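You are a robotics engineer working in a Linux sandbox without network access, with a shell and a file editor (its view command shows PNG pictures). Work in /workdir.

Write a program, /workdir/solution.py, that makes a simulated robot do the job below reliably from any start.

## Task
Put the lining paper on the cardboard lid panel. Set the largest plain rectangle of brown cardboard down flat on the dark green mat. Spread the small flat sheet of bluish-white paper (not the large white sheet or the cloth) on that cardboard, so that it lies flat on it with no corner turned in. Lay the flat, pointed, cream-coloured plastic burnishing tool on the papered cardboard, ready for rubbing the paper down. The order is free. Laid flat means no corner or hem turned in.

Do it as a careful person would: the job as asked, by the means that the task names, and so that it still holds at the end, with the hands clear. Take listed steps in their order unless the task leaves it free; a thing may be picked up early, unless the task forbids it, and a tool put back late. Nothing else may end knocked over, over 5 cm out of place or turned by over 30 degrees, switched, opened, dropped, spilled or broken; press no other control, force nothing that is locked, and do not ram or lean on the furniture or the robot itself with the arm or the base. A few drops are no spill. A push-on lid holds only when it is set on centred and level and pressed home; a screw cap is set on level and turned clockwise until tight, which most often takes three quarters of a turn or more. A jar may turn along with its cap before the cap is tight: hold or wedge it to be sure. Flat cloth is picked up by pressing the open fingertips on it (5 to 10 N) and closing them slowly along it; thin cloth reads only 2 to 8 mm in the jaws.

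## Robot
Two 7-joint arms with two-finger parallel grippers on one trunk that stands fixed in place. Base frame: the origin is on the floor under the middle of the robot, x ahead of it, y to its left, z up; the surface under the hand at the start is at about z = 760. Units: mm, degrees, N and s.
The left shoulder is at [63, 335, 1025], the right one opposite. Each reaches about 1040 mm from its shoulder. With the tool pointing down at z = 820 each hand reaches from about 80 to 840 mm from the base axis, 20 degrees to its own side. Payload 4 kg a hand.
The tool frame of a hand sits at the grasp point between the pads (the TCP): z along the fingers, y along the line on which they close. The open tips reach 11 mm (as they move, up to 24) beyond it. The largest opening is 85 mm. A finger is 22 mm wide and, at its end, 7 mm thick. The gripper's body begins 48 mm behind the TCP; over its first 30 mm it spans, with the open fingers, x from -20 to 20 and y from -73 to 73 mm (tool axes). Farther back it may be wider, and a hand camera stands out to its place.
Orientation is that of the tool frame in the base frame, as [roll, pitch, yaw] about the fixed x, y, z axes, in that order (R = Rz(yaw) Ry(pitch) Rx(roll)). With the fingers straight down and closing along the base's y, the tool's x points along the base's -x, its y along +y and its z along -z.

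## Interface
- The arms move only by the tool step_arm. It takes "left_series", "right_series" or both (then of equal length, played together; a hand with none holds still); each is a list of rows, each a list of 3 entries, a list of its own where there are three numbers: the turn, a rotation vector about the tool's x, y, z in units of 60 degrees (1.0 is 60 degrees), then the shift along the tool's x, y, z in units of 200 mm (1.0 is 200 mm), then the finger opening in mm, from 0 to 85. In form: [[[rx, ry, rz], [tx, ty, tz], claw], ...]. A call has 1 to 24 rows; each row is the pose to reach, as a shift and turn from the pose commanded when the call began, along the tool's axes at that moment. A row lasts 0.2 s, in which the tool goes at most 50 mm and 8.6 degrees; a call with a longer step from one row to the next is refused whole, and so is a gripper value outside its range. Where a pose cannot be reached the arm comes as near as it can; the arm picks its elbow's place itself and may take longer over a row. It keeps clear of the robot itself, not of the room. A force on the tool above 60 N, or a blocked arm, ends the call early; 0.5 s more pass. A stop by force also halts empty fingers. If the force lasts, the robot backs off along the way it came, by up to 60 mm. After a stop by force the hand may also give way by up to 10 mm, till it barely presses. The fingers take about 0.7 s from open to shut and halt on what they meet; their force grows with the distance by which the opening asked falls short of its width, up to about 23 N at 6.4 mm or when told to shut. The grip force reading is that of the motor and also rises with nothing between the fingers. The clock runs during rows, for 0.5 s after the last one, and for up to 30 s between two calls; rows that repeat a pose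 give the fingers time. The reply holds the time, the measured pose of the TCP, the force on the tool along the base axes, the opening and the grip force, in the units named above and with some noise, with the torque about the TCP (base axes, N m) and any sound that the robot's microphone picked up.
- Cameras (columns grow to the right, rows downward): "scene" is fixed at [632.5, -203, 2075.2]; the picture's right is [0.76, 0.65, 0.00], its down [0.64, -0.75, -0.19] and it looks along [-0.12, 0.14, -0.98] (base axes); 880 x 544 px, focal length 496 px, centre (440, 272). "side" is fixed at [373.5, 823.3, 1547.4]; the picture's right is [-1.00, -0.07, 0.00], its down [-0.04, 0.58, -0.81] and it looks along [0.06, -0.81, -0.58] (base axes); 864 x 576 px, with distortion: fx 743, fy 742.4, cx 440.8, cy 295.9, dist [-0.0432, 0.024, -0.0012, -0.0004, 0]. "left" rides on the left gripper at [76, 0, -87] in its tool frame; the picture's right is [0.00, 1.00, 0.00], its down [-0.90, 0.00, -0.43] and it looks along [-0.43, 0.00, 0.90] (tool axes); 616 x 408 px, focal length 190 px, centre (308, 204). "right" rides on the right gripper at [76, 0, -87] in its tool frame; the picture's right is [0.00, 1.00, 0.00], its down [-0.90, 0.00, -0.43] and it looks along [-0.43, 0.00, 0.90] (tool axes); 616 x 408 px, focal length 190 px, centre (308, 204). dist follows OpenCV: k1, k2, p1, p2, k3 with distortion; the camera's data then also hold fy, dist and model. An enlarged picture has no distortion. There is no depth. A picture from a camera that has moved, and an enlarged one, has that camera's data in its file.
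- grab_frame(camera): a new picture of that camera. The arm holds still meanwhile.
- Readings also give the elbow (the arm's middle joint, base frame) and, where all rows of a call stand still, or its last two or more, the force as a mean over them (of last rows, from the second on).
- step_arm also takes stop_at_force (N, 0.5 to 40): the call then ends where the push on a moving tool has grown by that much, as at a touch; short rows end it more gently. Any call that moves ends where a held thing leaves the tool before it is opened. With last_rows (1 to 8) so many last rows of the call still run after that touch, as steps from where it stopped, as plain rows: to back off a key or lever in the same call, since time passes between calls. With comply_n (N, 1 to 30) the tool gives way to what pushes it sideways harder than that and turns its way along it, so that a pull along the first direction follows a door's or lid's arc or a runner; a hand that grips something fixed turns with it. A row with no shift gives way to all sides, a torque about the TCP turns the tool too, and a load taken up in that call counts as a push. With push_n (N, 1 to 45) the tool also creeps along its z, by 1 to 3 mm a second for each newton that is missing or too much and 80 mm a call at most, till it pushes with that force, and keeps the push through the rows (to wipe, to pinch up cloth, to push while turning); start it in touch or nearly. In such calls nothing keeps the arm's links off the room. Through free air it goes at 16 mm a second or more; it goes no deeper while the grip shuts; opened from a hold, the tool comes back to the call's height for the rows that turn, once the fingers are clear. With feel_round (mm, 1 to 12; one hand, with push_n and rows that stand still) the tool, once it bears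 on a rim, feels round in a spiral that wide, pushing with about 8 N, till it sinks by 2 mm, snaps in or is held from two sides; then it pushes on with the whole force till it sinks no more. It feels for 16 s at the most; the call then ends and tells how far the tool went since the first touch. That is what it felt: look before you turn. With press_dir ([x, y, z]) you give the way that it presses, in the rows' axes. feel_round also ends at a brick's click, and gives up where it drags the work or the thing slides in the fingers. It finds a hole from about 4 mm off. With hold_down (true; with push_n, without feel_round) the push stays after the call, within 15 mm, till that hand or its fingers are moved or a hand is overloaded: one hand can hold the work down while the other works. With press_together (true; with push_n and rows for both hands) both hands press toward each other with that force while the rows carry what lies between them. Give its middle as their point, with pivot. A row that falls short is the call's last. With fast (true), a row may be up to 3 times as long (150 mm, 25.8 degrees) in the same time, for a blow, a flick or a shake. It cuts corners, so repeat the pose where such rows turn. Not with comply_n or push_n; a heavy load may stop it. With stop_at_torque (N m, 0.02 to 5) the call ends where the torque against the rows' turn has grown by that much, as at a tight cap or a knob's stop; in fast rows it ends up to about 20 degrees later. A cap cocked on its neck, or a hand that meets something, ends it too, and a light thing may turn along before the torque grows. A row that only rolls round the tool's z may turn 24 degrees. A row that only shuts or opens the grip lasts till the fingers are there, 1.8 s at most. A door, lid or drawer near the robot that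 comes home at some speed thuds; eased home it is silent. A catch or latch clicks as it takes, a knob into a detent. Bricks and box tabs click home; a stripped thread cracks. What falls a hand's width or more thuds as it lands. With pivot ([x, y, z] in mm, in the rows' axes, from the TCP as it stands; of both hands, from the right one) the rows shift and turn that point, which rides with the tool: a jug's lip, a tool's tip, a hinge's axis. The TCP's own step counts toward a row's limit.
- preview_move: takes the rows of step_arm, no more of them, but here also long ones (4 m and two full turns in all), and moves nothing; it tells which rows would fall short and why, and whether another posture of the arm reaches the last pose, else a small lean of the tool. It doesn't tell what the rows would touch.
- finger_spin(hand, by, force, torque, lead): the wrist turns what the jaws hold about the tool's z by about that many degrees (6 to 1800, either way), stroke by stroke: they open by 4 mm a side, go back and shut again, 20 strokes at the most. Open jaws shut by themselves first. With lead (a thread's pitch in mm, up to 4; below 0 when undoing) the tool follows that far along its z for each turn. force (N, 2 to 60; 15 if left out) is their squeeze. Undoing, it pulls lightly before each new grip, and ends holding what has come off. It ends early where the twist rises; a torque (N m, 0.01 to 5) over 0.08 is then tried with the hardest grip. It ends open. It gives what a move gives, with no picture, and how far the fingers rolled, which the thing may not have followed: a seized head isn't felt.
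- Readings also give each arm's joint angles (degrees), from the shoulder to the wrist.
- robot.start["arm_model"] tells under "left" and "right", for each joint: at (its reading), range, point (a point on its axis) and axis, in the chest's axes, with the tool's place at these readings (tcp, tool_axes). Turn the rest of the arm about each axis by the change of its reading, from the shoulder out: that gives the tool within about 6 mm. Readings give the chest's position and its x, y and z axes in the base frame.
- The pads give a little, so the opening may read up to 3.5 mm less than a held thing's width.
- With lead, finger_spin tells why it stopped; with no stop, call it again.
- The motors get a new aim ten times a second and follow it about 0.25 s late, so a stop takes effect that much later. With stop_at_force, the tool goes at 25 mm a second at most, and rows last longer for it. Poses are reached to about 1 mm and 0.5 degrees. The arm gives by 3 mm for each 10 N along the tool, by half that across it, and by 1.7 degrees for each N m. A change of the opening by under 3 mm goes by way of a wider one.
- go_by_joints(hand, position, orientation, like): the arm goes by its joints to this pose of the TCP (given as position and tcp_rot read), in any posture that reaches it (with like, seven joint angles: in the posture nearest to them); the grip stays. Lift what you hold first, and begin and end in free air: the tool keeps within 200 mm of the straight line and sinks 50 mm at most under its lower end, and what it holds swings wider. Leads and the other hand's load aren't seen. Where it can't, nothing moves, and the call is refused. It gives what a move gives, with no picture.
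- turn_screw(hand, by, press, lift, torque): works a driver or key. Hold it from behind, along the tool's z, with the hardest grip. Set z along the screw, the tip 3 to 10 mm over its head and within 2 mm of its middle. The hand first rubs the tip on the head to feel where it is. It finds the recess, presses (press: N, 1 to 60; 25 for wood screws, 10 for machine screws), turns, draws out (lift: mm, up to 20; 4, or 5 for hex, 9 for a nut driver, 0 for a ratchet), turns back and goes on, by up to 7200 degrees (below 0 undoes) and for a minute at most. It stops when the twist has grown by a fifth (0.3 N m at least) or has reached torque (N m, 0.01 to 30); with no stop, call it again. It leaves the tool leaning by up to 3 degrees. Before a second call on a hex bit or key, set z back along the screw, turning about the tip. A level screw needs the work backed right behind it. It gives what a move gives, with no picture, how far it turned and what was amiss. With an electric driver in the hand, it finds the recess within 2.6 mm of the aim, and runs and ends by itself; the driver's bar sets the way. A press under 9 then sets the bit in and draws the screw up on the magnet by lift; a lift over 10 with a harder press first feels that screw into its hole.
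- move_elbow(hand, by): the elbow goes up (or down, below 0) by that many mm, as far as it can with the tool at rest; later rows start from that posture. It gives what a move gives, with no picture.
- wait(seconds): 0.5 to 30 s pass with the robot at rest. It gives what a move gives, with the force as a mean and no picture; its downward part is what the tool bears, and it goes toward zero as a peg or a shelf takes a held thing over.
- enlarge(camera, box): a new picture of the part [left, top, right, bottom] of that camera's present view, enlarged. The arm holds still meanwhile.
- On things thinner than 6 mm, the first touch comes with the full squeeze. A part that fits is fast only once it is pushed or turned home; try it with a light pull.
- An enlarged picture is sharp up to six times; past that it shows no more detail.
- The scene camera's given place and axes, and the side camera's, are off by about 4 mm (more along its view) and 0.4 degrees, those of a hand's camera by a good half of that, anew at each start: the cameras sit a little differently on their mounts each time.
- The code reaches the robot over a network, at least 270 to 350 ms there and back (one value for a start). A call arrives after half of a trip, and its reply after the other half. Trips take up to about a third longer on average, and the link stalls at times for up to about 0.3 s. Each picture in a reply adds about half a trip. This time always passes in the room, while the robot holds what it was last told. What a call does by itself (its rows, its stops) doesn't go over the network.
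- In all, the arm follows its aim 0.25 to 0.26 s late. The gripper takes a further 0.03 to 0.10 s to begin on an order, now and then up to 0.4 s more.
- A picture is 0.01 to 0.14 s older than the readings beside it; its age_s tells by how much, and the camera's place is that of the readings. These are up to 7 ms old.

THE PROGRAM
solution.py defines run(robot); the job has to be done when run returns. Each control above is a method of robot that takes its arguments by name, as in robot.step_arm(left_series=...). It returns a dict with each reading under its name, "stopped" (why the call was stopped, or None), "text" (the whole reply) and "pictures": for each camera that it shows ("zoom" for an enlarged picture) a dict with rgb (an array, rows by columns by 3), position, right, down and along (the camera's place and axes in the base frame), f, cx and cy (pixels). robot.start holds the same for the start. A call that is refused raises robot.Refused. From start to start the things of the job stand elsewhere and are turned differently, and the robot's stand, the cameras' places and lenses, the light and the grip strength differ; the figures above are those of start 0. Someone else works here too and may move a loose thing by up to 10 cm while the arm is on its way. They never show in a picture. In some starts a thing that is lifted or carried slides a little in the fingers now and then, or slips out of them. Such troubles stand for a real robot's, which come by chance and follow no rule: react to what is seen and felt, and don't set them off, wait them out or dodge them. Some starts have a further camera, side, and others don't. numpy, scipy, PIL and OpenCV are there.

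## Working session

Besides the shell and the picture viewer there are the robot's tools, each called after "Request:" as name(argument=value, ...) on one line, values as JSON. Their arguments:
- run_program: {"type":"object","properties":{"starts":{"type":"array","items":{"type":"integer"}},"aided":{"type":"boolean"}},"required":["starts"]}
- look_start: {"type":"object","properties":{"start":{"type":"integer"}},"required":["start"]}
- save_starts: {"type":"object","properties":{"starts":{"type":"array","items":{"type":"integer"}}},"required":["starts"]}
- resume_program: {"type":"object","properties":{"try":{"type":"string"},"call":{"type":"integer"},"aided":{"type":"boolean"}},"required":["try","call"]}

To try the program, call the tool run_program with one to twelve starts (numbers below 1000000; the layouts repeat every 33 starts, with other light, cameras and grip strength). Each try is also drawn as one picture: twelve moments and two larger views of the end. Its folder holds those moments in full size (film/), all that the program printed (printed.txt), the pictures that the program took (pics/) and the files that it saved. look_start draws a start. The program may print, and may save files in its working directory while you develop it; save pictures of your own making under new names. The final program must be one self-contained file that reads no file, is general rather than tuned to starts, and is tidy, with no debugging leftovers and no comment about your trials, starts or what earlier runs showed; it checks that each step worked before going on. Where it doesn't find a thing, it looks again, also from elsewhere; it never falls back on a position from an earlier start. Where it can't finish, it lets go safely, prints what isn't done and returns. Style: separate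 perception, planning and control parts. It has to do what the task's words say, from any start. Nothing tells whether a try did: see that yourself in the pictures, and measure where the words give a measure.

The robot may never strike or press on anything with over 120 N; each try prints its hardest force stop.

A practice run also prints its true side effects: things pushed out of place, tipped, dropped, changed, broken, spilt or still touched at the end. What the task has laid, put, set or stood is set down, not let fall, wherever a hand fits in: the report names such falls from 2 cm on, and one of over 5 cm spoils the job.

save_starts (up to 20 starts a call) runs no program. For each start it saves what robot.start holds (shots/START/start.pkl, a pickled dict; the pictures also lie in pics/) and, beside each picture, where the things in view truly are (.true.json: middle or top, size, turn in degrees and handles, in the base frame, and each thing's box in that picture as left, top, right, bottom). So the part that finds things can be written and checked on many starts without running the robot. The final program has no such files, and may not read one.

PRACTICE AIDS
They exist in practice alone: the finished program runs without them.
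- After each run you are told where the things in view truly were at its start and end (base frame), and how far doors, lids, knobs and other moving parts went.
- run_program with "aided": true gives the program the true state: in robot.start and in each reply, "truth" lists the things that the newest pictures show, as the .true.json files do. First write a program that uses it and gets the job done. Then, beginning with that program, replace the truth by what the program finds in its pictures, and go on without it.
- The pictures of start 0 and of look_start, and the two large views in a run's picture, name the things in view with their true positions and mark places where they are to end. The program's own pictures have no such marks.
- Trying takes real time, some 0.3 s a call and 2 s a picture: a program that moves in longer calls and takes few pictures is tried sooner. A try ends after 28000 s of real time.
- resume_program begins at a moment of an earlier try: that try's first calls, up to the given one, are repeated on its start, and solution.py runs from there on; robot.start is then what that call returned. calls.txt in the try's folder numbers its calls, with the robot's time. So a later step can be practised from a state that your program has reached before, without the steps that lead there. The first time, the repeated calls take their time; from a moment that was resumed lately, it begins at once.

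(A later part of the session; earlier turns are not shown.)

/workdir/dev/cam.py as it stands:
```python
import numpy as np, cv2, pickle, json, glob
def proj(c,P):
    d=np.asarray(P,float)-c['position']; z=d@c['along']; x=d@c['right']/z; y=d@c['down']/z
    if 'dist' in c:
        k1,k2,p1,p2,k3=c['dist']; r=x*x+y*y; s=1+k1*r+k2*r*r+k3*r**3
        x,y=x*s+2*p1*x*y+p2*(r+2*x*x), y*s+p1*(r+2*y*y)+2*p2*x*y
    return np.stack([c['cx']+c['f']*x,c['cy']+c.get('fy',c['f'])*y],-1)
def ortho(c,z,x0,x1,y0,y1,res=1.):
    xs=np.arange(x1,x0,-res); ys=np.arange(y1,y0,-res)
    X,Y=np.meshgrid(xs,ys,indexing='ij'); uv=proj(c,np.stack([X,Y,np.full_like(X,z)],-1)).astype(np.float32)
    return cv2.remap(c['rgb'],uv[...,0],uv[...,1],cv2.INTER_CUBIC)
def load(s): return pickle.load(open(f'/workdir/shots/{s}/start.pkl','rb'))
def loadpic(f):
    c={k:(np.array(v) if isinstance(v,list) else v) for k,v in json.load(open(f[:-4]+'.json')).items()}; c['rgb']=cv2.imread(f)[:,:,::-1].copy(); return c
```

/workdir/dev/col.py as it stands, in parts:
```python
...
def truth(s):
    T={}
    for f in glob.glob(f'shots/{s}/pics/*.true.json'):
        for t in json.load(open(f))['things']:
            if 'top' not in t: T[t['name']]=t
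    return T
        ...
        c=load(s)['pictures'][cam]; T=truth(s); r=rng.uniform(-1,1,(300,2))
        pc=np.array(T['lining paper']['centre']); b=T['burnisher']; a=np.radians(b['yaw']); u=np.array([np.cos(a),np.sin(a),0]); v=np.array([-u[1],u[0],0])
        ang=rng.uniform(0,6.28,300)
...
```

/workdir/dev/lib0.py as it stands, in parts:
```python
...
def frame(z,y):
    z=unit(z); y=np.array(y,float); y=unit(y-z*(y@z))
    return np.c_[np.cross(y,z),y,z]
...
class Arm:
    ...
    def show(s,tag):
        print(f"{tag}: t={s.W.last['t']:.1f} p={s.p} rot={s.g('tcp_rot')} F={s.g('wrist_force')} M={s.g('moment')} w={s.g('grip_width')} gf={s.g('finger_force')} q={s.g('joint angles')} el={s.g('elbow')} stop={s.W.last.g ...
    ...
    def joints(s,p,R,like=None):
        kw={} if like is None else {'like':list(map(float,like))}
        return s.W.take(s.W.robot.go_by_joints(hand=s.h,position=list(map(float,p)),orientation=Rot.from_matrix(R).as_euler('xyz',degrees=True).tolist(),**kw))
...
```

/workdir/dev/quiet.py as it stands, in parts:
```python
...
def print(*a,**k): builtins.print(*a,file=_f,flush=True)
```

View /workdir/dev/m.png

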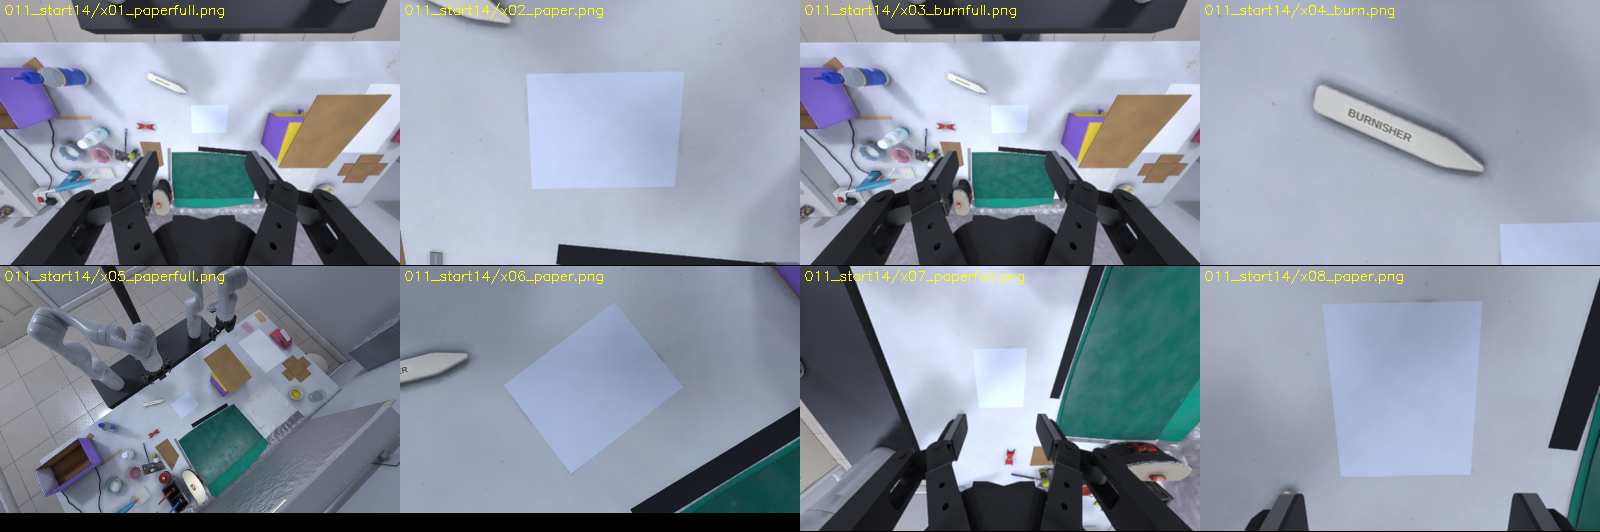

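```bash
cd /workdir; cat > dev/t1.py <<'E'
import sys; sys.path.insert(0,'dev')
from cam import *
from scipy.spatial.transform import Rotation as Rot
np.set_printoptions(precision=2,suppress=True,linewidth=170)
for s in range(0,33):
    S=load(s); o=[]
    for k,c in S['pictures'].items():
        if k in('left','right'):
            R=Rot.from_euler('xyz',S[k+'_tcp_rot'],degrees=True).as_matrix()
            o.append(f"{k[0]}{np.round(R.T@(c['position']-np.array(S[k+'_position'])))}{np.round(R.T@c['along'],2)}{c['f']:.0f}{c.get('model','')}{c['rgb'].shape[:2]}")
        elif k=='scene': o.append(f"sc{c['f']:.0f}{c.get('model','')}{c['rgb'].shape[:2]} {np.round(c['position'])}")
    if s<14 or any('dist' in c for k,c in S['pictures'].items() if k!='side'): print(s,*o,np.round(S['right_position']),np.round(S['left_position']))
m=load(0)['arm_model']['right']; print(m['range']); print(np.array(m['point'])); print(m['tcp'],m['at'])
print({k:v for k,v in load(3)['pictures']['side'].items() if k!='rgb'})
print(load(0).keys())
P=np.array([load(s)['right_position']+load(s)['left_position']+load(s)['right_tcp_rot'] for s in range(33)]); print(P.min(0),P.max(0))
E
python3 dev/t1.py
```

```text
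0 sc496(544, 880) [ 632. -203. 2075.] r[ 75.   0. -88.][-0.43 -0.    0.9 ]190(408, 616) l[ 75.   0. -86.][-0.43 -0.    0.9 ]190(408, 616) [ 359. -112. 1212.] [ 339.  163. 1180.]
1 sc626(544, 880) [ 587.  222. 1988.] r[ 75.  -0. -88.][-0.43 -0.    0.9 ]190(408, 616) l[ 76.  -0. -86.][-0.43 -0.    0.9 ]190(408, 616) [ 364.  -93. 1210.] [ 355.  292. 1194.]
2 sc662(544, 880) [ 864.  214. 1946.] r[ 76.  -0. -88.][-0.43  0.    0.9 ]190(408, 616) l[ 76.   0. -87.][-0.43  0.    0.9 ]190(408, 616) [ 359. -113. 1167.] [ 303.  222. 1231.]
3 sc443(544, 880) [ 741. -231. 1980.] r[ 76.   0. -88.][-0.43  0.    0.9 ]190(408, 616) l[ 76.   0. -86.][-0.43  0.    0.9 ]190(408, 616) [ 362. -102. 1190.] [ 372.  270. 1208.]
4 sc542(544, 880) [ 660.   42. 2032.] r[ 76.  -0. -88.][-0.43  0.    0.9 ]190(408, 616) l[ 76.  -0. -87.][-0.43  0.    0.9 ]190(408, 616) [ 364.  -95. 1183.] [ 388.  246. 1160.]
5 sc747(544, 880) [ 688.  159. 1997.] r[ 76.   0. -88.][-0.43  0.    0.9 ]190(408, 616) l[ 76.   0. -87.][-0.43 -0.    0.9 ]190(408, 616) [ 371.  -64. 1166.] [ 388.  248. 1178.]
6 sc464(544, 880) [ 850.   25. 1949.] r[ 76.   0. -88.][-0.43  0.    0.9 ]190(408, 616) l[ 76.   0. -86.][-0.43  0.    0.9 ]190(408, 616) [ 444. -120. 1126.] [ 391.  241. 1153.]
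7 sc400(544, 880) [ 635.  -72. 1986.] r[ 75.   0. -88.][-0.43 -0.    0.9 ]190(408, 616) l[ 76.   0. -87.][-0.43  0.    0.9 ]190(408, 616) [ 459.  -29. 1150.] [ 352.  296. 1168.]
8 sc396(544, 880) [ 647. -118. 2003.] r[ 76.   0. -88.][-0.43  0.    0.9 ]190(408, 616) l[ 76.  -0. -86.][-0.43  0.    0.9 ]190(408, 616) [ 344. -152. 1205.] [ 322.  195. 1230.]
9 sc747(544, 880) [ 722.  180. 1985.] r[ 76.  -0. -88.][-0.43 -0.    0.9 ]190(408, 616) l[ 75.  -0. -86.][-0.43 -0.    0.9 ]190(408, 616) [ 353. -129. 1175.] [ 336.  170. 1202.]
10 sc747(544, 880) [ 715.  423. 2279.] r[ 76.   0. -88.][-0.43 -0.    0.9 ]190(408, 616) l[ 76.   0. -86.][-0.43 -0.    0.9 ]190(408, 616) [ 338. -166. 1187.] [ 357.  119. 1196.]
11 sc569(544, 880) [ 889.  196. 1946.] r[ 75.   0. -88.][-0.43  0.    0.9 ]190(408, 616) l[ 75.   0. -86.][-0.43  0.    0.9 ]190(408, 616) [ 372.  -57. 1185.] [ 405.  363. 1159.]
12 sc397(544, 880) [ 679.  -81. 2001.] r[ 76.  -0. -88.][-0.43  0.    0.9 ]190(408, 616) l[ 76.  -0. -87.][-0.43  0.    0.9 ]190(408, 616) [ 360. -110. 1212.] [ 386.  250. 1150.]
13 sc519(544, 880) [ 860. -303. 2049.] r[ 76.  -0. -88.][-0.43  0.    0.9 ]190(408, 616) l[ 76.  -0. -86.][-0.43 -0.    0.9 ]190(408, 616) [ 370.  -66. 1201.] [ 379.  260. 1155.]
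[[-175.0, 175.0], [-126.0, 126.0], [-175.0, 175.0], [2.0, 145.0], [-175.0, 175.0], [-117.0, 117.0], [-175.0, 175.0]]
[[  60.  -330.  -128.4]
 [  63.1 -334.4    0. ]
 [  94.2 -320.6  207.7]
 [ 117.9 -296.5  415.4]
 [ 276.8 -172.5  469.2]
 [ 359.3 -112.   496.4]
 [ 359.2 -111.8  329. ]]
[359.2, -111.8, 186.9] [34.66, 9.15, -1.59, 65.93, 0.26, 104.93, 143.83]
{'position': array([ 818.4,  652.6, 1777.9]), 'right': array([-0.87,  0.49,  0.  ]), 'down': array([ 0.38,  0.67, -0.64]), 'along': array([-0.32, -0.56, -0.77]), 'f': 688.0, 'cx': 440.8, 'cy': 295.9, 'fy': 687.5, 'dist': array([-0.04,  0.02, -0.  , -0.  ,  0.  ]), 'model': 'radial', 'age_s': 0.108}
dict_keys(['stopped', 'text', 't', 'left_position', 'left_tcp_rot', 'left_wrist_force', 'left_moment', 'left_grip_width', 'left_finger_force', 'left_joint angles', 'left_elbow', 'right_position', 'right_tcp_rot', 'right_wrist_force', 'right_moment', 'right_grip_width', 'right_finger_force', 'right_joint angles', 'right_elbow', 'chest position', 'chest axes', 'pictures', 'arm_model'])
[ 337.6 -165.7 1125.4  303.4  119.1 1125.7 -180.     0.  -180. ] [ 458.8  -29.3 1211.9  429.5  362.8 1240.4  180.     0.1  180. ]
```

```bash
mkdir -p /workdir/src; cd /workdir; cat > src/a_head.py <<'E'
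"""Set the lid panel on the mat, the lining paper on the panel and the burnisher on the paper.

The right hand does the work; the left hand and the scene camera only watch.
Lengths are in mm, angles in degrees and forces in N, all in the base frame.
"""

from collections import namedtuple

import cv2
import numpy as np
from scipy import ndimage, sparse
from scipy.sparse.csgraph import dijkstra
from scipy.spatial.transform import Rotation

TABLE_Z = 760.0
WORK_AREA = (150.0, 1080.0, -760.0, 640.0)      # x and y limits of what is searched
SHOULDER = {"left": np.array([63.0, 335.0, 1025.0]), "right": np.array([63.0, -335.0, 1025.0])}
WRIST_TO_TCP = 310.0
FINGER_HALF_WIDTH = 11.0
FINGER_THICKNESS = 7.0
UP = np.array([0.0, 0.0, 1.0])


class Trouble(Exception):
    """A step did not work; the hand must get clear and the scene be looked at again."""


# ======================================================================================
# Geometry
# ======================================================================================

def sin(angle):
    return np.sin(np.radians(angle))


def cos(angle):
    return np.cos(np.radians(angle))


def wrap(angle, period=360.0):
    return (angle + period / 2) % period - period / 2


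def azimuth(vector):
    return float(np.degrees(np.arctan2(vector[1], vector[0])))


def unit(vectors):
    return vectors / np.linalg.norm(vectors, axis=-1, keepdims=True)


def yawed(angle):
    return Rotation.from_euler("z", angle, degrees=True).as_matrix()


class Pose:
    """A position p with axes R (as columns)."""

    def __init__(self, p, R=np.eye(3)):
        self.p = np.array(p, float)
        self.R = np.array(R, float)

    def __matmul__(self, other):
        return Pose(self.p + self.R @ other.p, self.R @ other.R)

    def inverse(self):
        return Pose(-self.R.T @ self.p, self.R.T)

    def apply(self, points):
        return self.p + np.asarray(points, float) @ self.R.T

    def shifted(self, shift):
        return Pose(self.p + shift, self.R)

    def turned(self, angle):
        """The pose turned about its own z."""
        return Pose(self.p, self.R @ yawed(angle))

    def facing(self, heading):
        """This pose or its half turn, whichever has its x nearer to the heading."""
        return self if abs(wrap(self.yaw - heading)) <= 90 else self.turned(180)

    def offset_to(self, other):
        """Distance and angle to another pose."""
        turn = Rotation.from_matrix(self.R.T @ other.R).magnitude()
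        return np.linalg.norm(other.p - self.p), np.degrees(turn)

    def agrees_with(self, other, distance, angle):
        shift, turn = self.offset_to(other)
        return shift <= distance and turn <= angle

    def towards(self, other, share):
        turn = Rotation.from_matrix(self.R.T @ other.R).as_rotvec()
        return Pose(self.p + share * (other.p - self.p),
                    self.R @ Rotation.from_rotvec(share * turn).as_matrix())

    @property
    def yaw(self):
        return azimuth(self.R[:, 0])


def downward(heading, lean=0.0):
    """Tool axes, fingers down and leaning to the heading, with the camera on that side."""
    return yawed(heading) @ np.array([[cos(lean), 0, sin(lean)], [0, -1, 0], [sin(lean), 0, -cos(lean)]])


def sideways(heading, pitch=0.0):
    """Tool axes, one finger above the other, pointing to the heading and pitched down."""
    return yawed(heading) @ np.array([[0, -sin(pitch), cos(pitch)], [-1, 0, 0], [0, -cos(pitch), -sin(pitch)]])


def wrist_of(tool):
    return tool.p - WRIST_TO_TCP * tool.R[:, 2]


def finger_reach(opening):
    """How far the fingertips, which swing on an arc, stand beyond the TCP."""
    return np.sqrt(57.5 ** 2 - (opening / 2 - 5.5) ** 2) - 33.0

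E
cat > src/b_perc.py <<'E'

# ======================================================================================
# Perception
# ======================================================================================

def ramp(value, zero, one):
    return np.clip((value - zero) / (one - zero), 0, 1)


def between(value, zero_low, one_low, one_high, zero_high):
    return np.minimum(ramp(value, zero_low, one_low), ramp(value, zero_high, one_high))


def looks_brown(c):
    return between(c.blue, -1.25, -0.95, -0.5, -0.25) * between(c.green, -0.12, -0.03, 0.18, 0.3)


def looks_dark_green(c):
    return between(c.green, 0.1, 0.2, 0.62, 0.74) * ramp(c.blue, 0.0, 0.15)


def looks_bluish_white(c):
    tint = between(c.blue, 0.0, 0.085, 0.22, 0.35) * between(c.green, -0.12, -0.06, 0.08, 0.14)
    return np.maximum(c.pale * tint, c.clipped[..., 2])


def looks_cream(c):
    tint = between(c.blue, -0.36, -0.22, -0.11, -0.02) * between(c.green, -0.06, -0.02, 0.1, 0.16)
    return np.maximum(c.pale * tint, c.clipped[..., 0])


def looks_like_table(c):
    return c.pale * between(c.blue, -0.1, -0.04, 0.12, 0.2) * between(c.green, -0.1, -0.05, 0.05, 0.1)


class Thing:
    """A flat thing, known by its colour and its outline. Its own x runs along its length."""

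    def __init__(self, name, looks, length, width, thickness, point=0.0):
        self.name, self.looks, self.thickness = name, looks, thickness
        self.half = np.array([length, width]) / 2
        self.radius = np.linalg.norm(self.half)
        self.period = 360 if point else 180
        x, y = self.half
        front = [(x - point, -y), (x, -2), (x, 2), (x - point, y)] if point else [(x, -y), (x, y)]
        self.corners = np.array([(*corner, 0.0) for corner in front + [(-x, y), (-x, -y)]])
        spacing = self.radius / 16
        points, normals = [], []
        for a, b in zip(self.corners, np.roll(self.corners, -1, axis=0)):
            count = int(np.linalg.norm(b - a) / spacing)
            points += [a + (b - a) * (i + 0.5) / count for i in range(count)]
            normals += [np.cross(unit(b - a), UP)] * count
        self.rim, self.normals = np.array(points), np.array(normals)

    def depth_inside(self, pose, points):
        """How far points lie inside the thing's bounding rectangle; negative outside."""
        beyond = np.abs(pose.inverse().apply(points)[..., :2]) - self.half
        return -np.minimum(beyond.max(-1), 0) - np.linalg.norm(np.maximum(beyond, 0), axis=-1)


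MAT = Thing("mat", looks_dark_green, 447, 306, 5)
PANEL = Thing("panel", looks_brown, 265, 175, 4)
PAPER = Thing("paper", looks_bluish_white, 146, 118, 0.5)
BURNISHER = Thing("burnisher", looks_cream, 145, 24, 9, point=36)


class Colours:
    """Log colour ratios of a picture, taken against the tint of the bare table."""

    def __init__(self, rgb, table_tint=(0.0, 0.0)):
        smooth = cv2.GaussianBlur(np.asarray(rgb, np.float32), (0, 0), 0.9)
        red, green, blue = np.moveaxis(np.log(smooth + 4), -1, 0)
        self.light = (red + green + blue) / 3
        self.blue = blue - red - table_tint[0]
        self.green = green - (red + blue) / 2 - table_tint[1]
        self.pale = ramp(self.light - np.percentile(self.light, 92), -0.8, -0.55)
        self.clipped = ramp(smooth, 248, 253)


class Camera:
    """A pinhole camera; its axes are the picture's right, down and along."""

    def __init__(self, data):
        self.pose = Pose(data["position"], np.column_stack([data["right"], data["down"], data["along"]]))
        self.f = data["f"]
        self.centre = np.array([data["cx"], data["cy"]])
        self.size = np.array(data["rgb"].shape[1::-1])

    def project(self, points):
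        local = self.pose.inverse().apply(points)
        return self.centre + self.f * local[..., :2] / np.maximum(local[..., 2:], 1e-3)

    def rays(self, step):
        u, v = np.meshgrid(*(np.arange(step / 2, n, step) for n in self.size))
        local = np.dstack([(u - self.centre[0]) / self.f, (v - self.centre[1]) / self.f, np.ones_like(u)])
        return unit(local @ self.pose.R.T)


def hidden_by_fingers(origin, rays, tool, opening):
    """Which rays of a hand's own camera meet its fingers or its body."""
    start, rays = tool.inverse().apply(origin), rays @ tool.R
    slope = np.minimum(rays[..., 0], -1e-6)
    front_z = start[2] + rays[..., 2] * (FINGER_HALF_WIDTH + 1 - start[0]) / slope
    back_y = start[1] + rays[..., 1] * (-FINGER_HALF_WIDTH - start[0]) / slope
    through_gap = (np.abs(back_y) < opening / 2 - 3) & (front_z > -20)
    return (front_z < finger_reach(opening) + 3) & ~through_gap


def hidden_by_arm(origin, rays, joints):
    """Which rays pass through an arm, taken as a chain of balls."""
    hidden = np.zeros(rays.shape[:-1], bool)
    for a, b in zip(joints, joints[1:]):
        for ball in np.linspace(a, b, 9) - origin:
            along = rays @ ball
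            hidden |= (along > 0) & (ball @ ball - along ** 2 < 62 ** 2)
    return hidden


class Picture:
    """A picture that can be read at points in space; where it shows nothing it reads NaN."""

    def __init__(self, name, data, table_tint, arms):
        self.camera = Camera(data)
        self.colours = Colours(data["rgb"], table_tint)
        self.maps = {}
        origin, rays = self.camera.pose.p, self.camera.rays(4)
        hidden = np.zeros(rays.shape[:2], bool)
        for arm in arms:
            if arm.hand == name:
                hidden |= hidden_by_fingers(origin, rays, arm.pose, arm.opening)
            else:
                hidden |= hidden_by_arm(origin, rays, arm.joint_points)
        self.hidden = cv2.resize(hidden.astype(np.uint8), tuple(map(int, self.camera.size))) > 0

    def read(self, looks, points):
        if looks not in self.maps:
            self.maps[looks] = np.where(self.hidden, np.nan, looks(self.colours))
        u, v = np.moveaxis(self.camera.project(points) - 0.5, -1, 0)
        return ndimage.map_coordinates(self.maps[looks], [v, u], order=1, cval=np.nan)


def grid_over(area, cell, z):
    x, y = np.meshgrid(np.arange(area[0], area[1], cell), np.arange(area[2], area[3], cell), indexing="ij")
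    return np.dstack([x, y, np.full_like(x, z)])


def mean_of_known(values, axis, otherwise):
    known = np.isfinite(values).sum(axis)
    return np.where(known > 0, np.nansum(values, axis) / np.maximum(known, 1), otherwise)


def table_tint(picture):
    """The tint of the table: that of the brighter, unclipped half of the work area."""
    points = grid_over(WORK_AREA, 10, TABLE_Z)
    light = picture.read(lambda c: np.where(c.clipped.max(-1) > 0, np.nan, c.light), points)
    bright = points[light > np.nanmedian(light)]
    return np.nanmedian(picture.read(lambda c: c.blue, bright)), np.nanmedian(picture.read(lambda c: c.green, bright))


def template(thing, yaw, cell):
    """A filter that answers 1 where the outline is filled and a band round it is empty."""
    band = max(10.0, thing.half[1] / 4) / cell
    middle = int(thing.radius / cell + band) + 2
    inside = np.zeros((2 * middle + 1,) * 2, np.uint8)
    corners = (thing.corners @ yawed(yaw).T)[:, 1::-1] / cell + middle
    cv2.fillPoly(inside, [np.round(corners * 16).astype(np.int32)], 1, shift=4)
    around = (cv2.distanceTransform(1 - inside, cv2.DIST_L2, 3) <= band) & (inside == 0)
    return (inside / inside.sum() - around / around.sum()).astype(np.float32)


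def match_outline(thing, pictures, area, heights, count=1):
    """The level poses, best first, at which the thing's outline fits its colour in the pictures."""
    cell = float(np.clip(thing.half[1] / 14, 2.5, 8))
    yaws = np.arange(0, thing.period, 6.0)
    templates = [template(thing, yaw, cell) for yaw in yaws]
    found = []
    for z in heights:
        grid = grid_over(area, cell, z)
        seen = np.array([picture.read(thing.looks, grid) for picture in pictures])
        votes = (mean_of_known(seen, 0, 0.5) - 0.5).astype(np.float32)
        scores = np.array([cv2.filter2D(votes, -1, t, borderType=cv2.BORDER_CONSTANT) for t in templates])
        best = scores.max(0)
        for _ in range(count):
            i, j = np.unravel_index(best.argmax(), best.shape)
            found.append((best[i, j], Pose(grid[i, j], yawed(yaws[scores[:, i, j].argmax()]))))
            best[np.linalg.norm(grid - grid[i, j], axis=-1) < thing.half[0]] = -1
    found.sort(key=lambda entry: -entry[0])
    return [pose for score, pose in found[:count] if score > 0.25]


def edge_offsets(picture, looks, points, normals, reach):
    """Along each outward normal, where the colour ends and how sharply (NaN where unseen)."""
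    width, step = 8, 0.5
    offsets = np.arange(-reach - width * step, reach + (width + 1) * step, step)
    profiles = picture.read(looks, points[:, None] + offsets[:, None] * normals[:, None])
    weights = np.r_[np.arange(1, width + 1), 0, -np.arange(width, 0, -1)] / (width * (width + 1) / 2)
    drops = np.lib.stride_tricks.sliding_window_view(profiles, len(weights), axis=1) @ weights
    best = np.nan_to_num(drops, nan=-2).argmax(1)
    seen = np.isfinite(drops[:, drops.shape[1] // 2])
    return offsets[width + best], np.where(seen, drops[np.arange(len(best)), best], np.nan)


def fit_outline(thing, pose, pictures, level):
    """Fit the outline to the edges in the pictures. Gives the pose and the share of the rim found."""
    free = [0, 1, 5] if level else [0, 1, 2, 3, 4, 5]
    for reach in (10, 6, 3) if level else (30, 20, 10, 6, 4):
        points, normals = pose.apply(thing.rim), thing.normals @ pose.R.T
        rows, gaps, seen = [], [], 0
        for picture in pictures:
            offsets, drops = edge_offsets(picture, thing.looks, points, normals, reach)
            seen += np.isfinite(drops).sum()
            sight = points + offsets[:, None] * normals - picture.camera.pose.p
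            planes = unit(np.cross(sight, np.cross(pose.R[:, 2], normals)))
            sharp = np.nan_to_num(drops) > 0.25
            rows.append(np.hstack([planes, np.cross(points - pose.p, planes) / thing.radius])[sharp][:, free])
            gaps.append((offsets * (planes * normals).sum(1))[sharp])
        rows, gaps = np.vstack(rows), np.concatenate(gaps)
        if len(gaps) < len(thing.rim) / 4:
            return pose, 0.0
        change = np.zeros(6)
        for scale in np.geomspace(reach, max(reach / 4, 1.5), 6):
            weighted = rows.T / (1 + ((gaps - rows @ change[free]) / scale) ** 2)
            change[free] = np.linalg.solve(weighted @ rows + 0.05 * np.eye(len(free)), weighted @ gaps)
        pose = Pose(pose.p + change[:3], Rotation.from_rotvec(change[3:] / thing.radius).as_matrix() @ pose.R)
    on_rim = np.abs(gaps - rows @ change[free]) < max(2.5, thing.half[1] / 25)
    return pose, on_rim.sum() / max(seen, 0.75 * len(thing.rim))


def corners_shown(thing, pose, picture):
    """Whether the picture shows the thing in each of its four corners."""
    insets = np.array([(4, 4, 0), (4, 10, 0), (10, 4, 0)])
    spots = thing.corners[:, None] - np.sign(thing.corners[:, None]) * insets
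    return bool((mean_of_known(picture.read(thing.looks, pose.apply(spots)), 1, 0) > 0.4).all())


def match_table_edge(pictures, guess, reach, span):
    """The table's near edge as a pose whose x points onto the table, or None."""
    offsets = np.arange(-reach, reach + 1.0)
    local = np.dstack(np.meshgrid(offsets, np.linspace(-span, span, 60), [0.0]))
    best, sharpest = None, 0.2
    for angle in np.arange(-6, 6.1, 0.5):
        line = guess.turned(angle)
        seen = np.array([picture.read(looks_like_table, line.apply(local)) for picture in pictures])
        profile = mean_of_known(seen, (0, 1), np.nan)
        rise = np.nan_to_num(ndimage.gaussian_filter1d(profile, 3, order=1, mode="nearest") * 7.5)
        if rise.max() > sharpest:
            best, sharpest = line @ Pose([offsets[rise.argmax()], 0, 0]), rise.max()
    return best


class TableMap:
    """Which cells of the work area are bare table."""

    CELL = 5.0

    def __init__(self, pictures, edge):
        self.points = grid_over(WORK_AREA, self.CELL, TABLE_Z)
        seen = np.array([picture.read(looks_like_table, self.points) for picture in pictures])
        self.inland = edge.inverse().apply(self.points)[..., 0]
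        taken = (np.nan_to_num(seen).max(0) < 0.5) & (self.inland > 12)
        self.taken = ndimage.binary_opening(taken, np.ones((2, 2)))

    def cell_of(self, point):
        index = np.round((point[:2] - self.points[0, 0, :2]) / self.CELL).astype(int)
        return tuple(np.clip(index, 0, np.array(self.taken.shape) - 1))

    def erase(self, thing, pose):
        self.taken &= thing.depth_inside(pose, self.points) < -12

    def add(self, thing, pose):
        self.taken |= thing.depth_inside(pose, self.points) > -self.CELL

    def clearance(self):
        return ndimage.distance_transform_edt(~self.taken) * self.CELL


class Eyes:
    """Takes the pictures. Close-ups are sharper and exposed for what they show."""

    def __init__(self, robot, arms):
        self.robot, self.arms = robot, arms
        self.cameras, self.mounts, self.tints = {}, {}, {}
        for name in ("right", "left", "scene"):
            data = robot.start["pictures"][name]
            self.cameras[name] = Camera(data)
            self.tints[name] = table_tint(Picture(name, data, (0.0, 0.0), arms.values()))
            if name in arms:
                self.mounts[name] = arms[name].pose.inverse() @ self.cameras[name].pose

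    def _picture(self, name, data):
        return Picture(name, data, self.tints[name], self.arms.values())

    def overview(self):
        return [self._picture(name, self.robot.grab_frame(camera=name)["pictures"][name]) for name in self.cameras]

    def close_ups(self, names, points):
        """Enlarged pictures of the points from those of the cameras that have them in view."""
        pictures = []
        for name in names:
            camera = self.cameras[name]
            if name in self.arms:
                camera.pose = self.arms[name].pose @ self.mounts[name]
            pixels = camera.project(points)
            low, high = np.maximum(pixels.min(0), 0), np.minimum(pixels.max(0), camera.size)
            if (high - low).min() >= 12:
                box = [int(value) for value in (*low, *high)]
                pictures.append(self._picture(name, self.robot.enlarge(camera=name, box=box)["pictures"]["zoom"]))
        return pictures

    def close_ups_of(self, names, thing, pose, margin=35):
        return self.close_ups(names, pose.apply(thing.corners + margin * np.sign(thing.corners)))

E
cat > dev/tp.py <<'E'
import sys,time,types; sys.path.insert(0,'dev')
from cam import load,loadpic
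from col import truth
exec(open('src/a_head.py').read()+open('src/b_perc.py').read())
np.set_printoptions(precision=1,suppress=True,linewidth=170)
def arms(S):
    o=[]
    for h in('left','right'):
        p=Pose(S[h+'_position'],Rotation.from_euler('xyz',S[h+'_tcp_rot'],degrees=True).as_matrix())
        o.append(types.SimpleNamespace(hand=h,pose=p,opening=S[h+'_grip_width'],joint_points=[SHOULDER[h],np.array(S[h+'_elbow']),wrist_of(p),p.p]))
    return o
def pics(s):
    S=load(s); A=arms(S); P=[]
    for n in('right','left','scene'):
        t=table_tint(Picture(n,S['pictures'][n],(0,0),A)); P.append(Picture(n,S['pictures'][n],t,A))
    return P
if __name__=='__main__':
  for s in map(int,sys.argv[1:]):
    t0=time.time(); P=pics(s); T=truth(s); o=[]
    for th,nm,hs in((MAT,'craft mat',[764]),(PANEL,'lid panel',np.arange(764,1000,35)),(PAPER,'lining paper',[761]),(BURNISHER,'burnisher',[765])):
        c=match_outline(th,P,WORK_AREA,hs,1 if th is PANEL else 2)
        if not c: o.append(th.name+' NONE'); continue
        p,sup=fit_outline(th,c[0],P[:2] if th is not MAT else P,th is not PANEL)
        o.append(f"{th.name[:3]}{len(c)} {p.p-T[nm]['centre']} {wrap(p.yaw-T[nm].get('yaw',90.8),th.period):.0f} s{sup:.2f}"+(f" t{np.degrees(np.arccos(p.R[2,2])):.1f}" if th is PANEL else ''))
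    e=match_table_edge(P,Pose([280,0,760]),130,400)
    print(s,*o,'edge',None if e is None else (round(e.p[0]-(T['craft mat']['centre'][0]-579),1),round(e.yaw,1)),f'{time.time()-t0:.1f}s')
E
python3 dev/tp.py $(seq 0 32)
```

```text
0 mat2 [-9.2  0.1  0. ] 1 s0.54 pan1 [-0.7  2.   0.5] 0 s0.99 t10.7 pap1 [-0.5  1.3  1. ] 0 s0.26 bur2 [-1.6 -2.   1. ] -0 s0.37 edge (np.float64(-4.0), -0.5) 3.9s
1 mat2 [-4.1  3.3  0. ] -2 s0.62 pan1 [ 4.8  0.3 -1.6] -0 s0.98 t9.1 pap1 [ 2.3 -0.1  1. ] -0 s0.75 bur2 [3.2 0.3 1. ] -1 s0.99 edge (np.float64(3.0), 0.0) 3.9s
2 mat1 [11.   7.1  0. ] 1 s0.50 pan1 [2.3 1.2 0.6] -1 s0.85 t11.8 pap1 [2.5 3.6 1. ] 2 s0.40 bur2 [4.8 2.  1. ] -0 s0.99 edge (np.float64(3.0), 0.0) 3.7s
3 mat2 [-6.9 13.7  0. ] -2 s0.62 pan1 [ 2.6  0.2 -3.8] -0 s0.98 t9.6 pap1 [-5.4  3.8  1. ] -1 s0.19 bur2 [1.3 1.1 1. ] 0 s0.97 edge (np.float64(0.0), 0.0) 3.4s
4 mat2 [-6.5  8.5  0. ] 0 s0.64 pan1 [ 0.3 -0.2 -0.1] 0 s0.93 t10.9 pap2 [-0.9  2.6  1. ] 0 s0.48 bur2 [ 2.6 -0.8  1. ] -0 s0.69 edge (np.float64(0.0), 0.0) 3.6s
5 mat1 [-8.4  8.5  0. ] -3 s0.54 pan1 [ 0.6  0.3 -1.6] -0 s0.98 t10.6 pap1 [3.4 1.5 1. ] -0 s0.42 bur2 [-0.4 -1.8  1. ] 1 s0.95 edge (np.float64(-1.0), 0.0) 3.5s
6 mat2 [-0.3  3.5  0. ] -3 s0.56 pan1 [1.9 0.7 1. ] 0 s0.99 t9.6 pap1 [3.  1.1 1. ] -0 s0.82 bur2 [3.6 1.4 1. ] 1 s0.64 edge (np.float64(2.0), 0.0) 3.6s
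7 mat2 [-6.1  5.2  0. ] -2 s0.59 pan1 [-0.5  2.6  4.1] 0 s0.95 t10.9 pap1 [-2.   2.6  1. ] 0 s0.66 bur2 [-2.4  1.3  1. ] 0 s0.97 edge (np.float64(-4.0), 0.0) 3.2s
8 mat2 [-1.1  9.8  0. ] -3 s0.59 pan1 [ 1.3  2.8 -3.2] -0 s0.97 t10.3 pap2 [-2.5  3.8  1. ] 0 s0.48 bur2 [-0.9  5.   1. ] -0 s0.90 edge (np.float64(0.0), 0.0) 3.7s
9 mat1 [ 2.8 12.2  0. ] -4 s0.58 pan1 [ 1.9  2.2 -1.8] 0 s0.99 t10.1 pap1 [0.3 0.7 1. ] 0 s0.54 bur2 [-150.1   92.3    1. ] -109 s0.72 edge (np.float64(1.0), 0.0) 4.2s
10 mat2 [-4.5 -0.2  0. ] 0 s0.60 pan1 [-0.5  0.1  1.3] -1 s0.96 t10.3 pap1 [-3.8  3.2  1. ] -0 s0.24 bur2 [-1.5 -0.5  1. ] -1 s0.97 edge (np.float64(-3.0), 0.0) 4.4s
11 mat2 [-0.2  7.1  0. ] -3 s0.64 pan1 [ 3.9 -0.3 -2.2] -1 s0.98 t10.1 pap1 [0.1 1.5 1. ] 0 s0.69 bur2 [ 1.1 -0.1  1. ] 0 s0.99 edge (np.float64(3.0), 0.0) 4.2s
12 mat2 [4.6 8.2 0. ] -3 s0.65 pan1 [ 0.9 -0.9  3.9] 0 s0.94 t12.0 pap1 [2.9 0.4 1. ] 1 s0.15 bur2 [ 4.9 -1.1  1. ] -0 s0.79 edge (np.float64(4.0), 0.0) 4.0s
13 mat1 [0.1 1.  0. ] -3 s0.53 pan1 [ 2.8  1.8 -0.1] -0 s0.90 t9.8 pap1 [-1.8  1.9  1. ] -1 s0.35 bur2 [1.  0.2 1. ] 0 s0.94 edge (np.float64(1.0), 0.0) 4.7s
14 mat2 [-8.8 -0.3  0. ] 1 s0.56 pan1 [-1.   1.5  1.1] -0 s0.99 t9.5 pap1 [-1.5  0.5  1. ] -1 s0.41 bur2 [0.5 0.  1. ] 0 s0.96 edge (np.float64(-2.0), 0.0) 5.7s
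15 mat2 [-6.5  1.8  0. ] 0 s0.59 pan1 [-3.  -1.6  3.1] 0 s0.88 t13.2 pap1 [1.6 0.4 1. ] -0 s0.74 bur2 [ 0.9 -1.2  1. ] -0 s0.99 edge (np.float64(0.0), 0.0) 4.9s
16 mat2 [5.5 8.3 0. ] -0 s0.52 pan1 [ 1.2 -0.1 -1.8] -0 s0.98 t10.0 pap1 [-0.4 -0.6  1. ] -0 s0.76 bur2 [ 0.5 -0.8  1. ] 0 s0.90 edge (np.float64(0.0), 0.0) 4.6s
17 mat2 [-2.5  7.   0. ] -2 s0.56 pan1 [ 1.   2.5 -2.9] -0 s0.97 t9.5 pap1 [-1.8  1.6  1. ] -1 s0.00 bur2 [2.  1.5 1. ] -0 s0.90 edge (np.float64(-1.0), 0.0) 4.5s
18 mat2 [-6.7 10.9  0. ] 0 s0.63 pan1 [ 4.1  2.5 -6.6] -0 s0.97 t9.9 pap1 [-0.9  8.   1. ] -1 s0.26 bur2 [2.6 0.9 1. ] 1 s0.94 edge (np.float64(2.0), 0.0) 4.9s
19 mat2 [-6.8 -4.   0. ] 0 s0.58 pan1 [ 0.7 -0.5  0.3] 0 s0.98 t11.0 pap1 [0.4 1.6 1. ] -0 s0.64 bur2 [6.3 3.3 1. ] 0 s0.78 edge (np.float64(2.0), 0.0) 4.8s
20 mat2 [-7.9 15.3  0. ] -1 s0.64 pan1 [ 1.9  2.8 -4.7] -0 s1.00 t10.3 pap1 [0.  8.9 1. ] 0 s0.26 bur2 [-0.9 11.   1. ] 1 s0.75 edge (np.float64(-1.0), 0.0) 4.3s
21 mat2 [1.6 5.7 0. ] -2 s0.50 pan1 [ 0.7  0.4 -3.6] 0 s0.99 t9.1 pap2 [-2.2 -1.   1. ] 0 s0.46 bur2 [-0.9 -2.9  1. ] 0 s1.00 edge (np.float64(-2.0), 0.0) 4.4s
22 mat2 [1.2 7.  0. ] -3 s0.55 pan1 [-0.2  2.5 -4.3] -0 s0.89 t11.0 pap1 [1.4 1.3 1. ] 0 s0.46 bur2 [ 1.  -4.4  1. ] 1 s0.90 edge (np.float64(0.0), 0.0) 4.2s
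23 mat2 [-3.2  0.3  0. ] -3 s0.65 pan1 [-1.4 -3.5  1.7] 0 s0.92 t10.9 pap1 [-1.7  0.7  1. ] 0 s0.36 bur2 [-0.  -0.6  1. ] 0 s0.81 edge (np.float64(-2.0), 0.0) 4.2s
24 mat2 [ 3.8 11.3  0. ] -3 s0.60 pan1 [ 2.9  2.9 -3.7] -0 s0.94 t9.4 pap1 [ 1.4 -1.1  1. ] -0 s0.52 bur2 [-71.7 203.    1. ] -84 s0.75 edge (np.float64(1.0), 0.0) 4.5s
25 mat1 [2.2 8.6 0. ] -3 s0.61 pan1 [ 6.3  3.8 -7.8] 0 s0.97 t8.6 pap1 [0.7 5.2 1. ] -0 s0.33 bur2 [ 1.9 -1.8  1. ] 1 s0.93 edge (np.float64(2.0), 0.0) 4.1s
26 mat2 [-8.3  0.5  0. ] 1 s0.62 pan1 [-1.3  1.9  1.6] 0 s0.92 t10.5 pap1 [-2.9  3.   1. ] -2 s0.52 bur2 [-1.8  0.5  0. ] -0 s0.95 edge (np.float64(-3.0), 0.0) 3.7s
27 mat2 [-8.3  1.7  0. ] -1 s0.57 pan1 [ 0.7  2.9 -3.2] -0 s0.98 t9.5 pap2 [-0.9  1.6  1. ] -0 s0.83 bur2 [-1.1  1.3  1. ] 0 s0.92 edge (np.float64(0.0), 0.0) 4.0s
28 mat2 [-5.4 -0.3  0. ] 1 s0.64 pan1 [ 2.8  0.8 -0.5] -0 s0.97 t9.7 pap1 [2.  3.7 1. ] -0 s0.44 bur2 [3.7 0.9 1. ] -0 s0.95 edge (np.float64(1.0), 0.0) 4.0s
29 mat2 [2.  1.1 0. ] 1 s0.55 pan1 [ 6.8 -0.8 -9.3] -0 s0.99 t9.3 pap1 [ 2.8 -1.6  1. ] 0 s0.70 bur2 [5.8 0.7 1. ] 0 s0.93 edge (np.float64(6.0), 0.0) 3.9s
30 mat1 [2.2 4.8 0. ] 1 s0.56 pan1 [-1.8  0.5  4.1] 0 s0.99 t11.5 pap1 [-4.6  5.2  1. ] -0 s0.21 bur2 [-1.4  1.8  1. ] -0 s0.97 edge (np.float64(-2.0), 0.0) 3.7s
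31 mat1 [5.3 5.2 0. ] -1 s0.48 pan1 [4.3 0.8 0.5] -0 s0.89 t9.9 pap1 [-5.   1.3  1. ] 0 s0.65 bur2 [1.1 2.9 1. ] -0 s0.93 edge (np.float64(4.0), 0.0) 3.6s
32 mat2 [-4.3 -5.   0. ] -2 s0.65 pan1 [-2.7  0.9  0. ] -1 s0.90 t11.5 pap2 [-2.5  1.7  1. ] -0 s0.34 bur2 [-2.  -3.4  1. ] 0 s0.88 edge (np.float64(-3.0), 0.0) 4.2s
```

```bash
cd /workdir; cat > dev/tv.py <<'E'
import sys; sys.path.insert(0,'dev')
from tp import *
from cam import ortho
rows=[]
for s in (9,5):
    P=pics(s); S=load(s); T=truth(s); m=np.array(T['craft mat']['centre'])
    area=(m[0]-620,m[0]+250,m[1]-330,m[1]+300); g=grid_over(area,2,763)
    ims=[ortho(S['pictures']['scene'],763,area[0],area[1],area[2],area[3],2)[::-1,::-1,::-1]]
    for p,lk in((P[2],looks_dark_green),(P[0],looks_dark_green),(P[2],looks_bluish_white),(P[0],looks_bluish_white),(P[0],looks_like_table)):
        v=p.read(lk,g); im=np.dstack([np.nan_to_num(v)*255]*3).astype(np.uint8); im[np.isnan(v)]=(80,0,0); ims.append(im)
    for im in ims:
        im=np.ascontiguousarray(im)
    ims=[np.ascontiguousarray(i) for i in ims]
    c=Pose(m,yawed(90)).apply(MAT.corners)
    for im in ims: cv2.polylines(im,[np.round((c[:,1::-1]-[area[2],area[0]])/2).astype(np.int32)],True,(0,0,255),1)
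    rows.append(np.hstack(ims))
cv2.imwrite('dev/m.png',np.vstack(rows))
E
python3 dev/tv.py
```

```text
(no output)
```

View /workdir/dev/m.png

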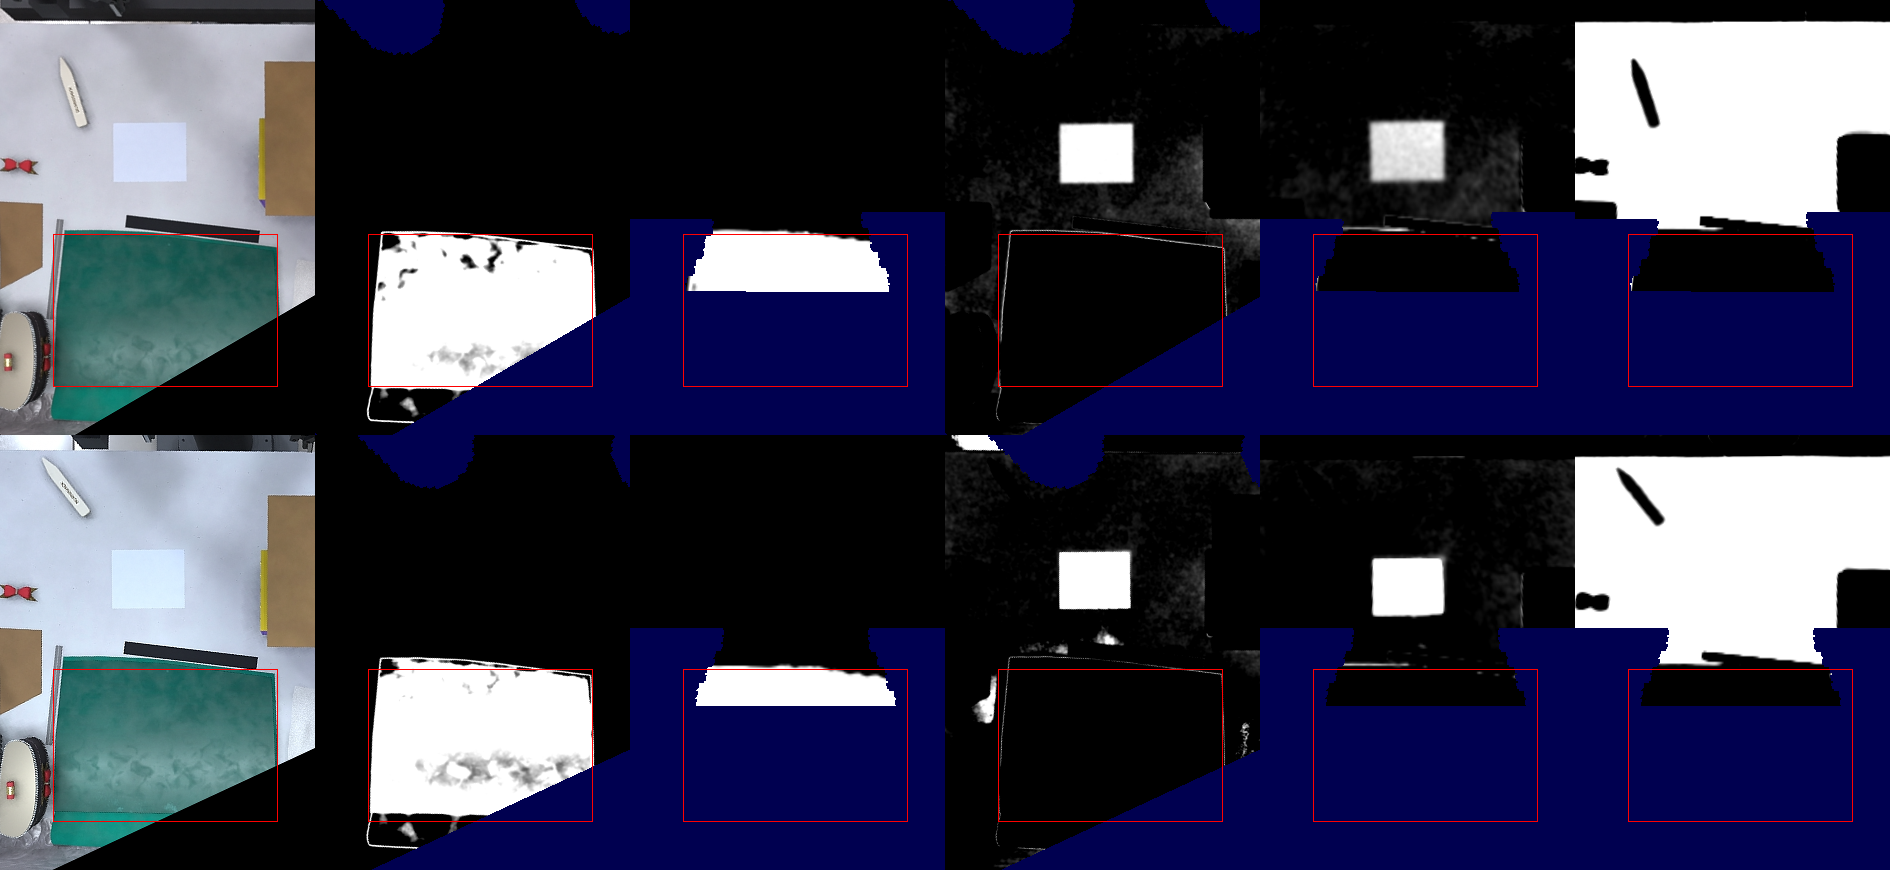

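```bash
cd /workdir; cat > dev/tm.py <<'E'
import sys,glob; sys.path.insert(0,'dev')
from tp import *
from cam import ortho
acc=[];acb=[]
for d in sorted(glob.glob('runs/010_start*')):
    s=int(d.split('start')[1]); T=truth(s); m=np.array(T['craft mat']['centre'])
    c=loadpic(d+'/pics/038_right.png') if glob.glob(d+'/pics/038_right.png') else None
    if c is None: continue
    acc.append(ortho(c,765,m[0]-200,m[0]+240,m[1]-270,m[1]+270,0.6)[::-1,::-1,::-1][:730,:895].astype(float))
im=np.median(acc,0).astype(np.uint8); im=np.ascontiguousarray(im)
for x in range(-200,240,50): cv2.line(im,(0,int((x+200)/.6)),(12,int((x+200)/.6)),(0,0,255),1); cv2.putText(im,str(x),(14,int((x+200)/.6)+4),0,0.4,(0,0,255))
for y in range(-250,270,50): cv2.line(im,(int((y+270)/.6),0),(int((y+270)/.6),12),(0,0,255),1); cv2.putText(im,str(y),(int((y+270)/.6)-10,24),0,0.4,(0,0,255))
poly=np.array([(-153,-199),(-152,-40),(-118,214),(0,223),(153,221),(153,-223),(0,-216)])
cv2.polylines(im,[np.round((poly[:,::-1]+[270,200])/.6).astype(np.int32)],True,(0,255,255),1)
cv2.imwrite('dev/m.png',im); print(len(acc))
E
python3 dev/tm.py
```

```text
3
```

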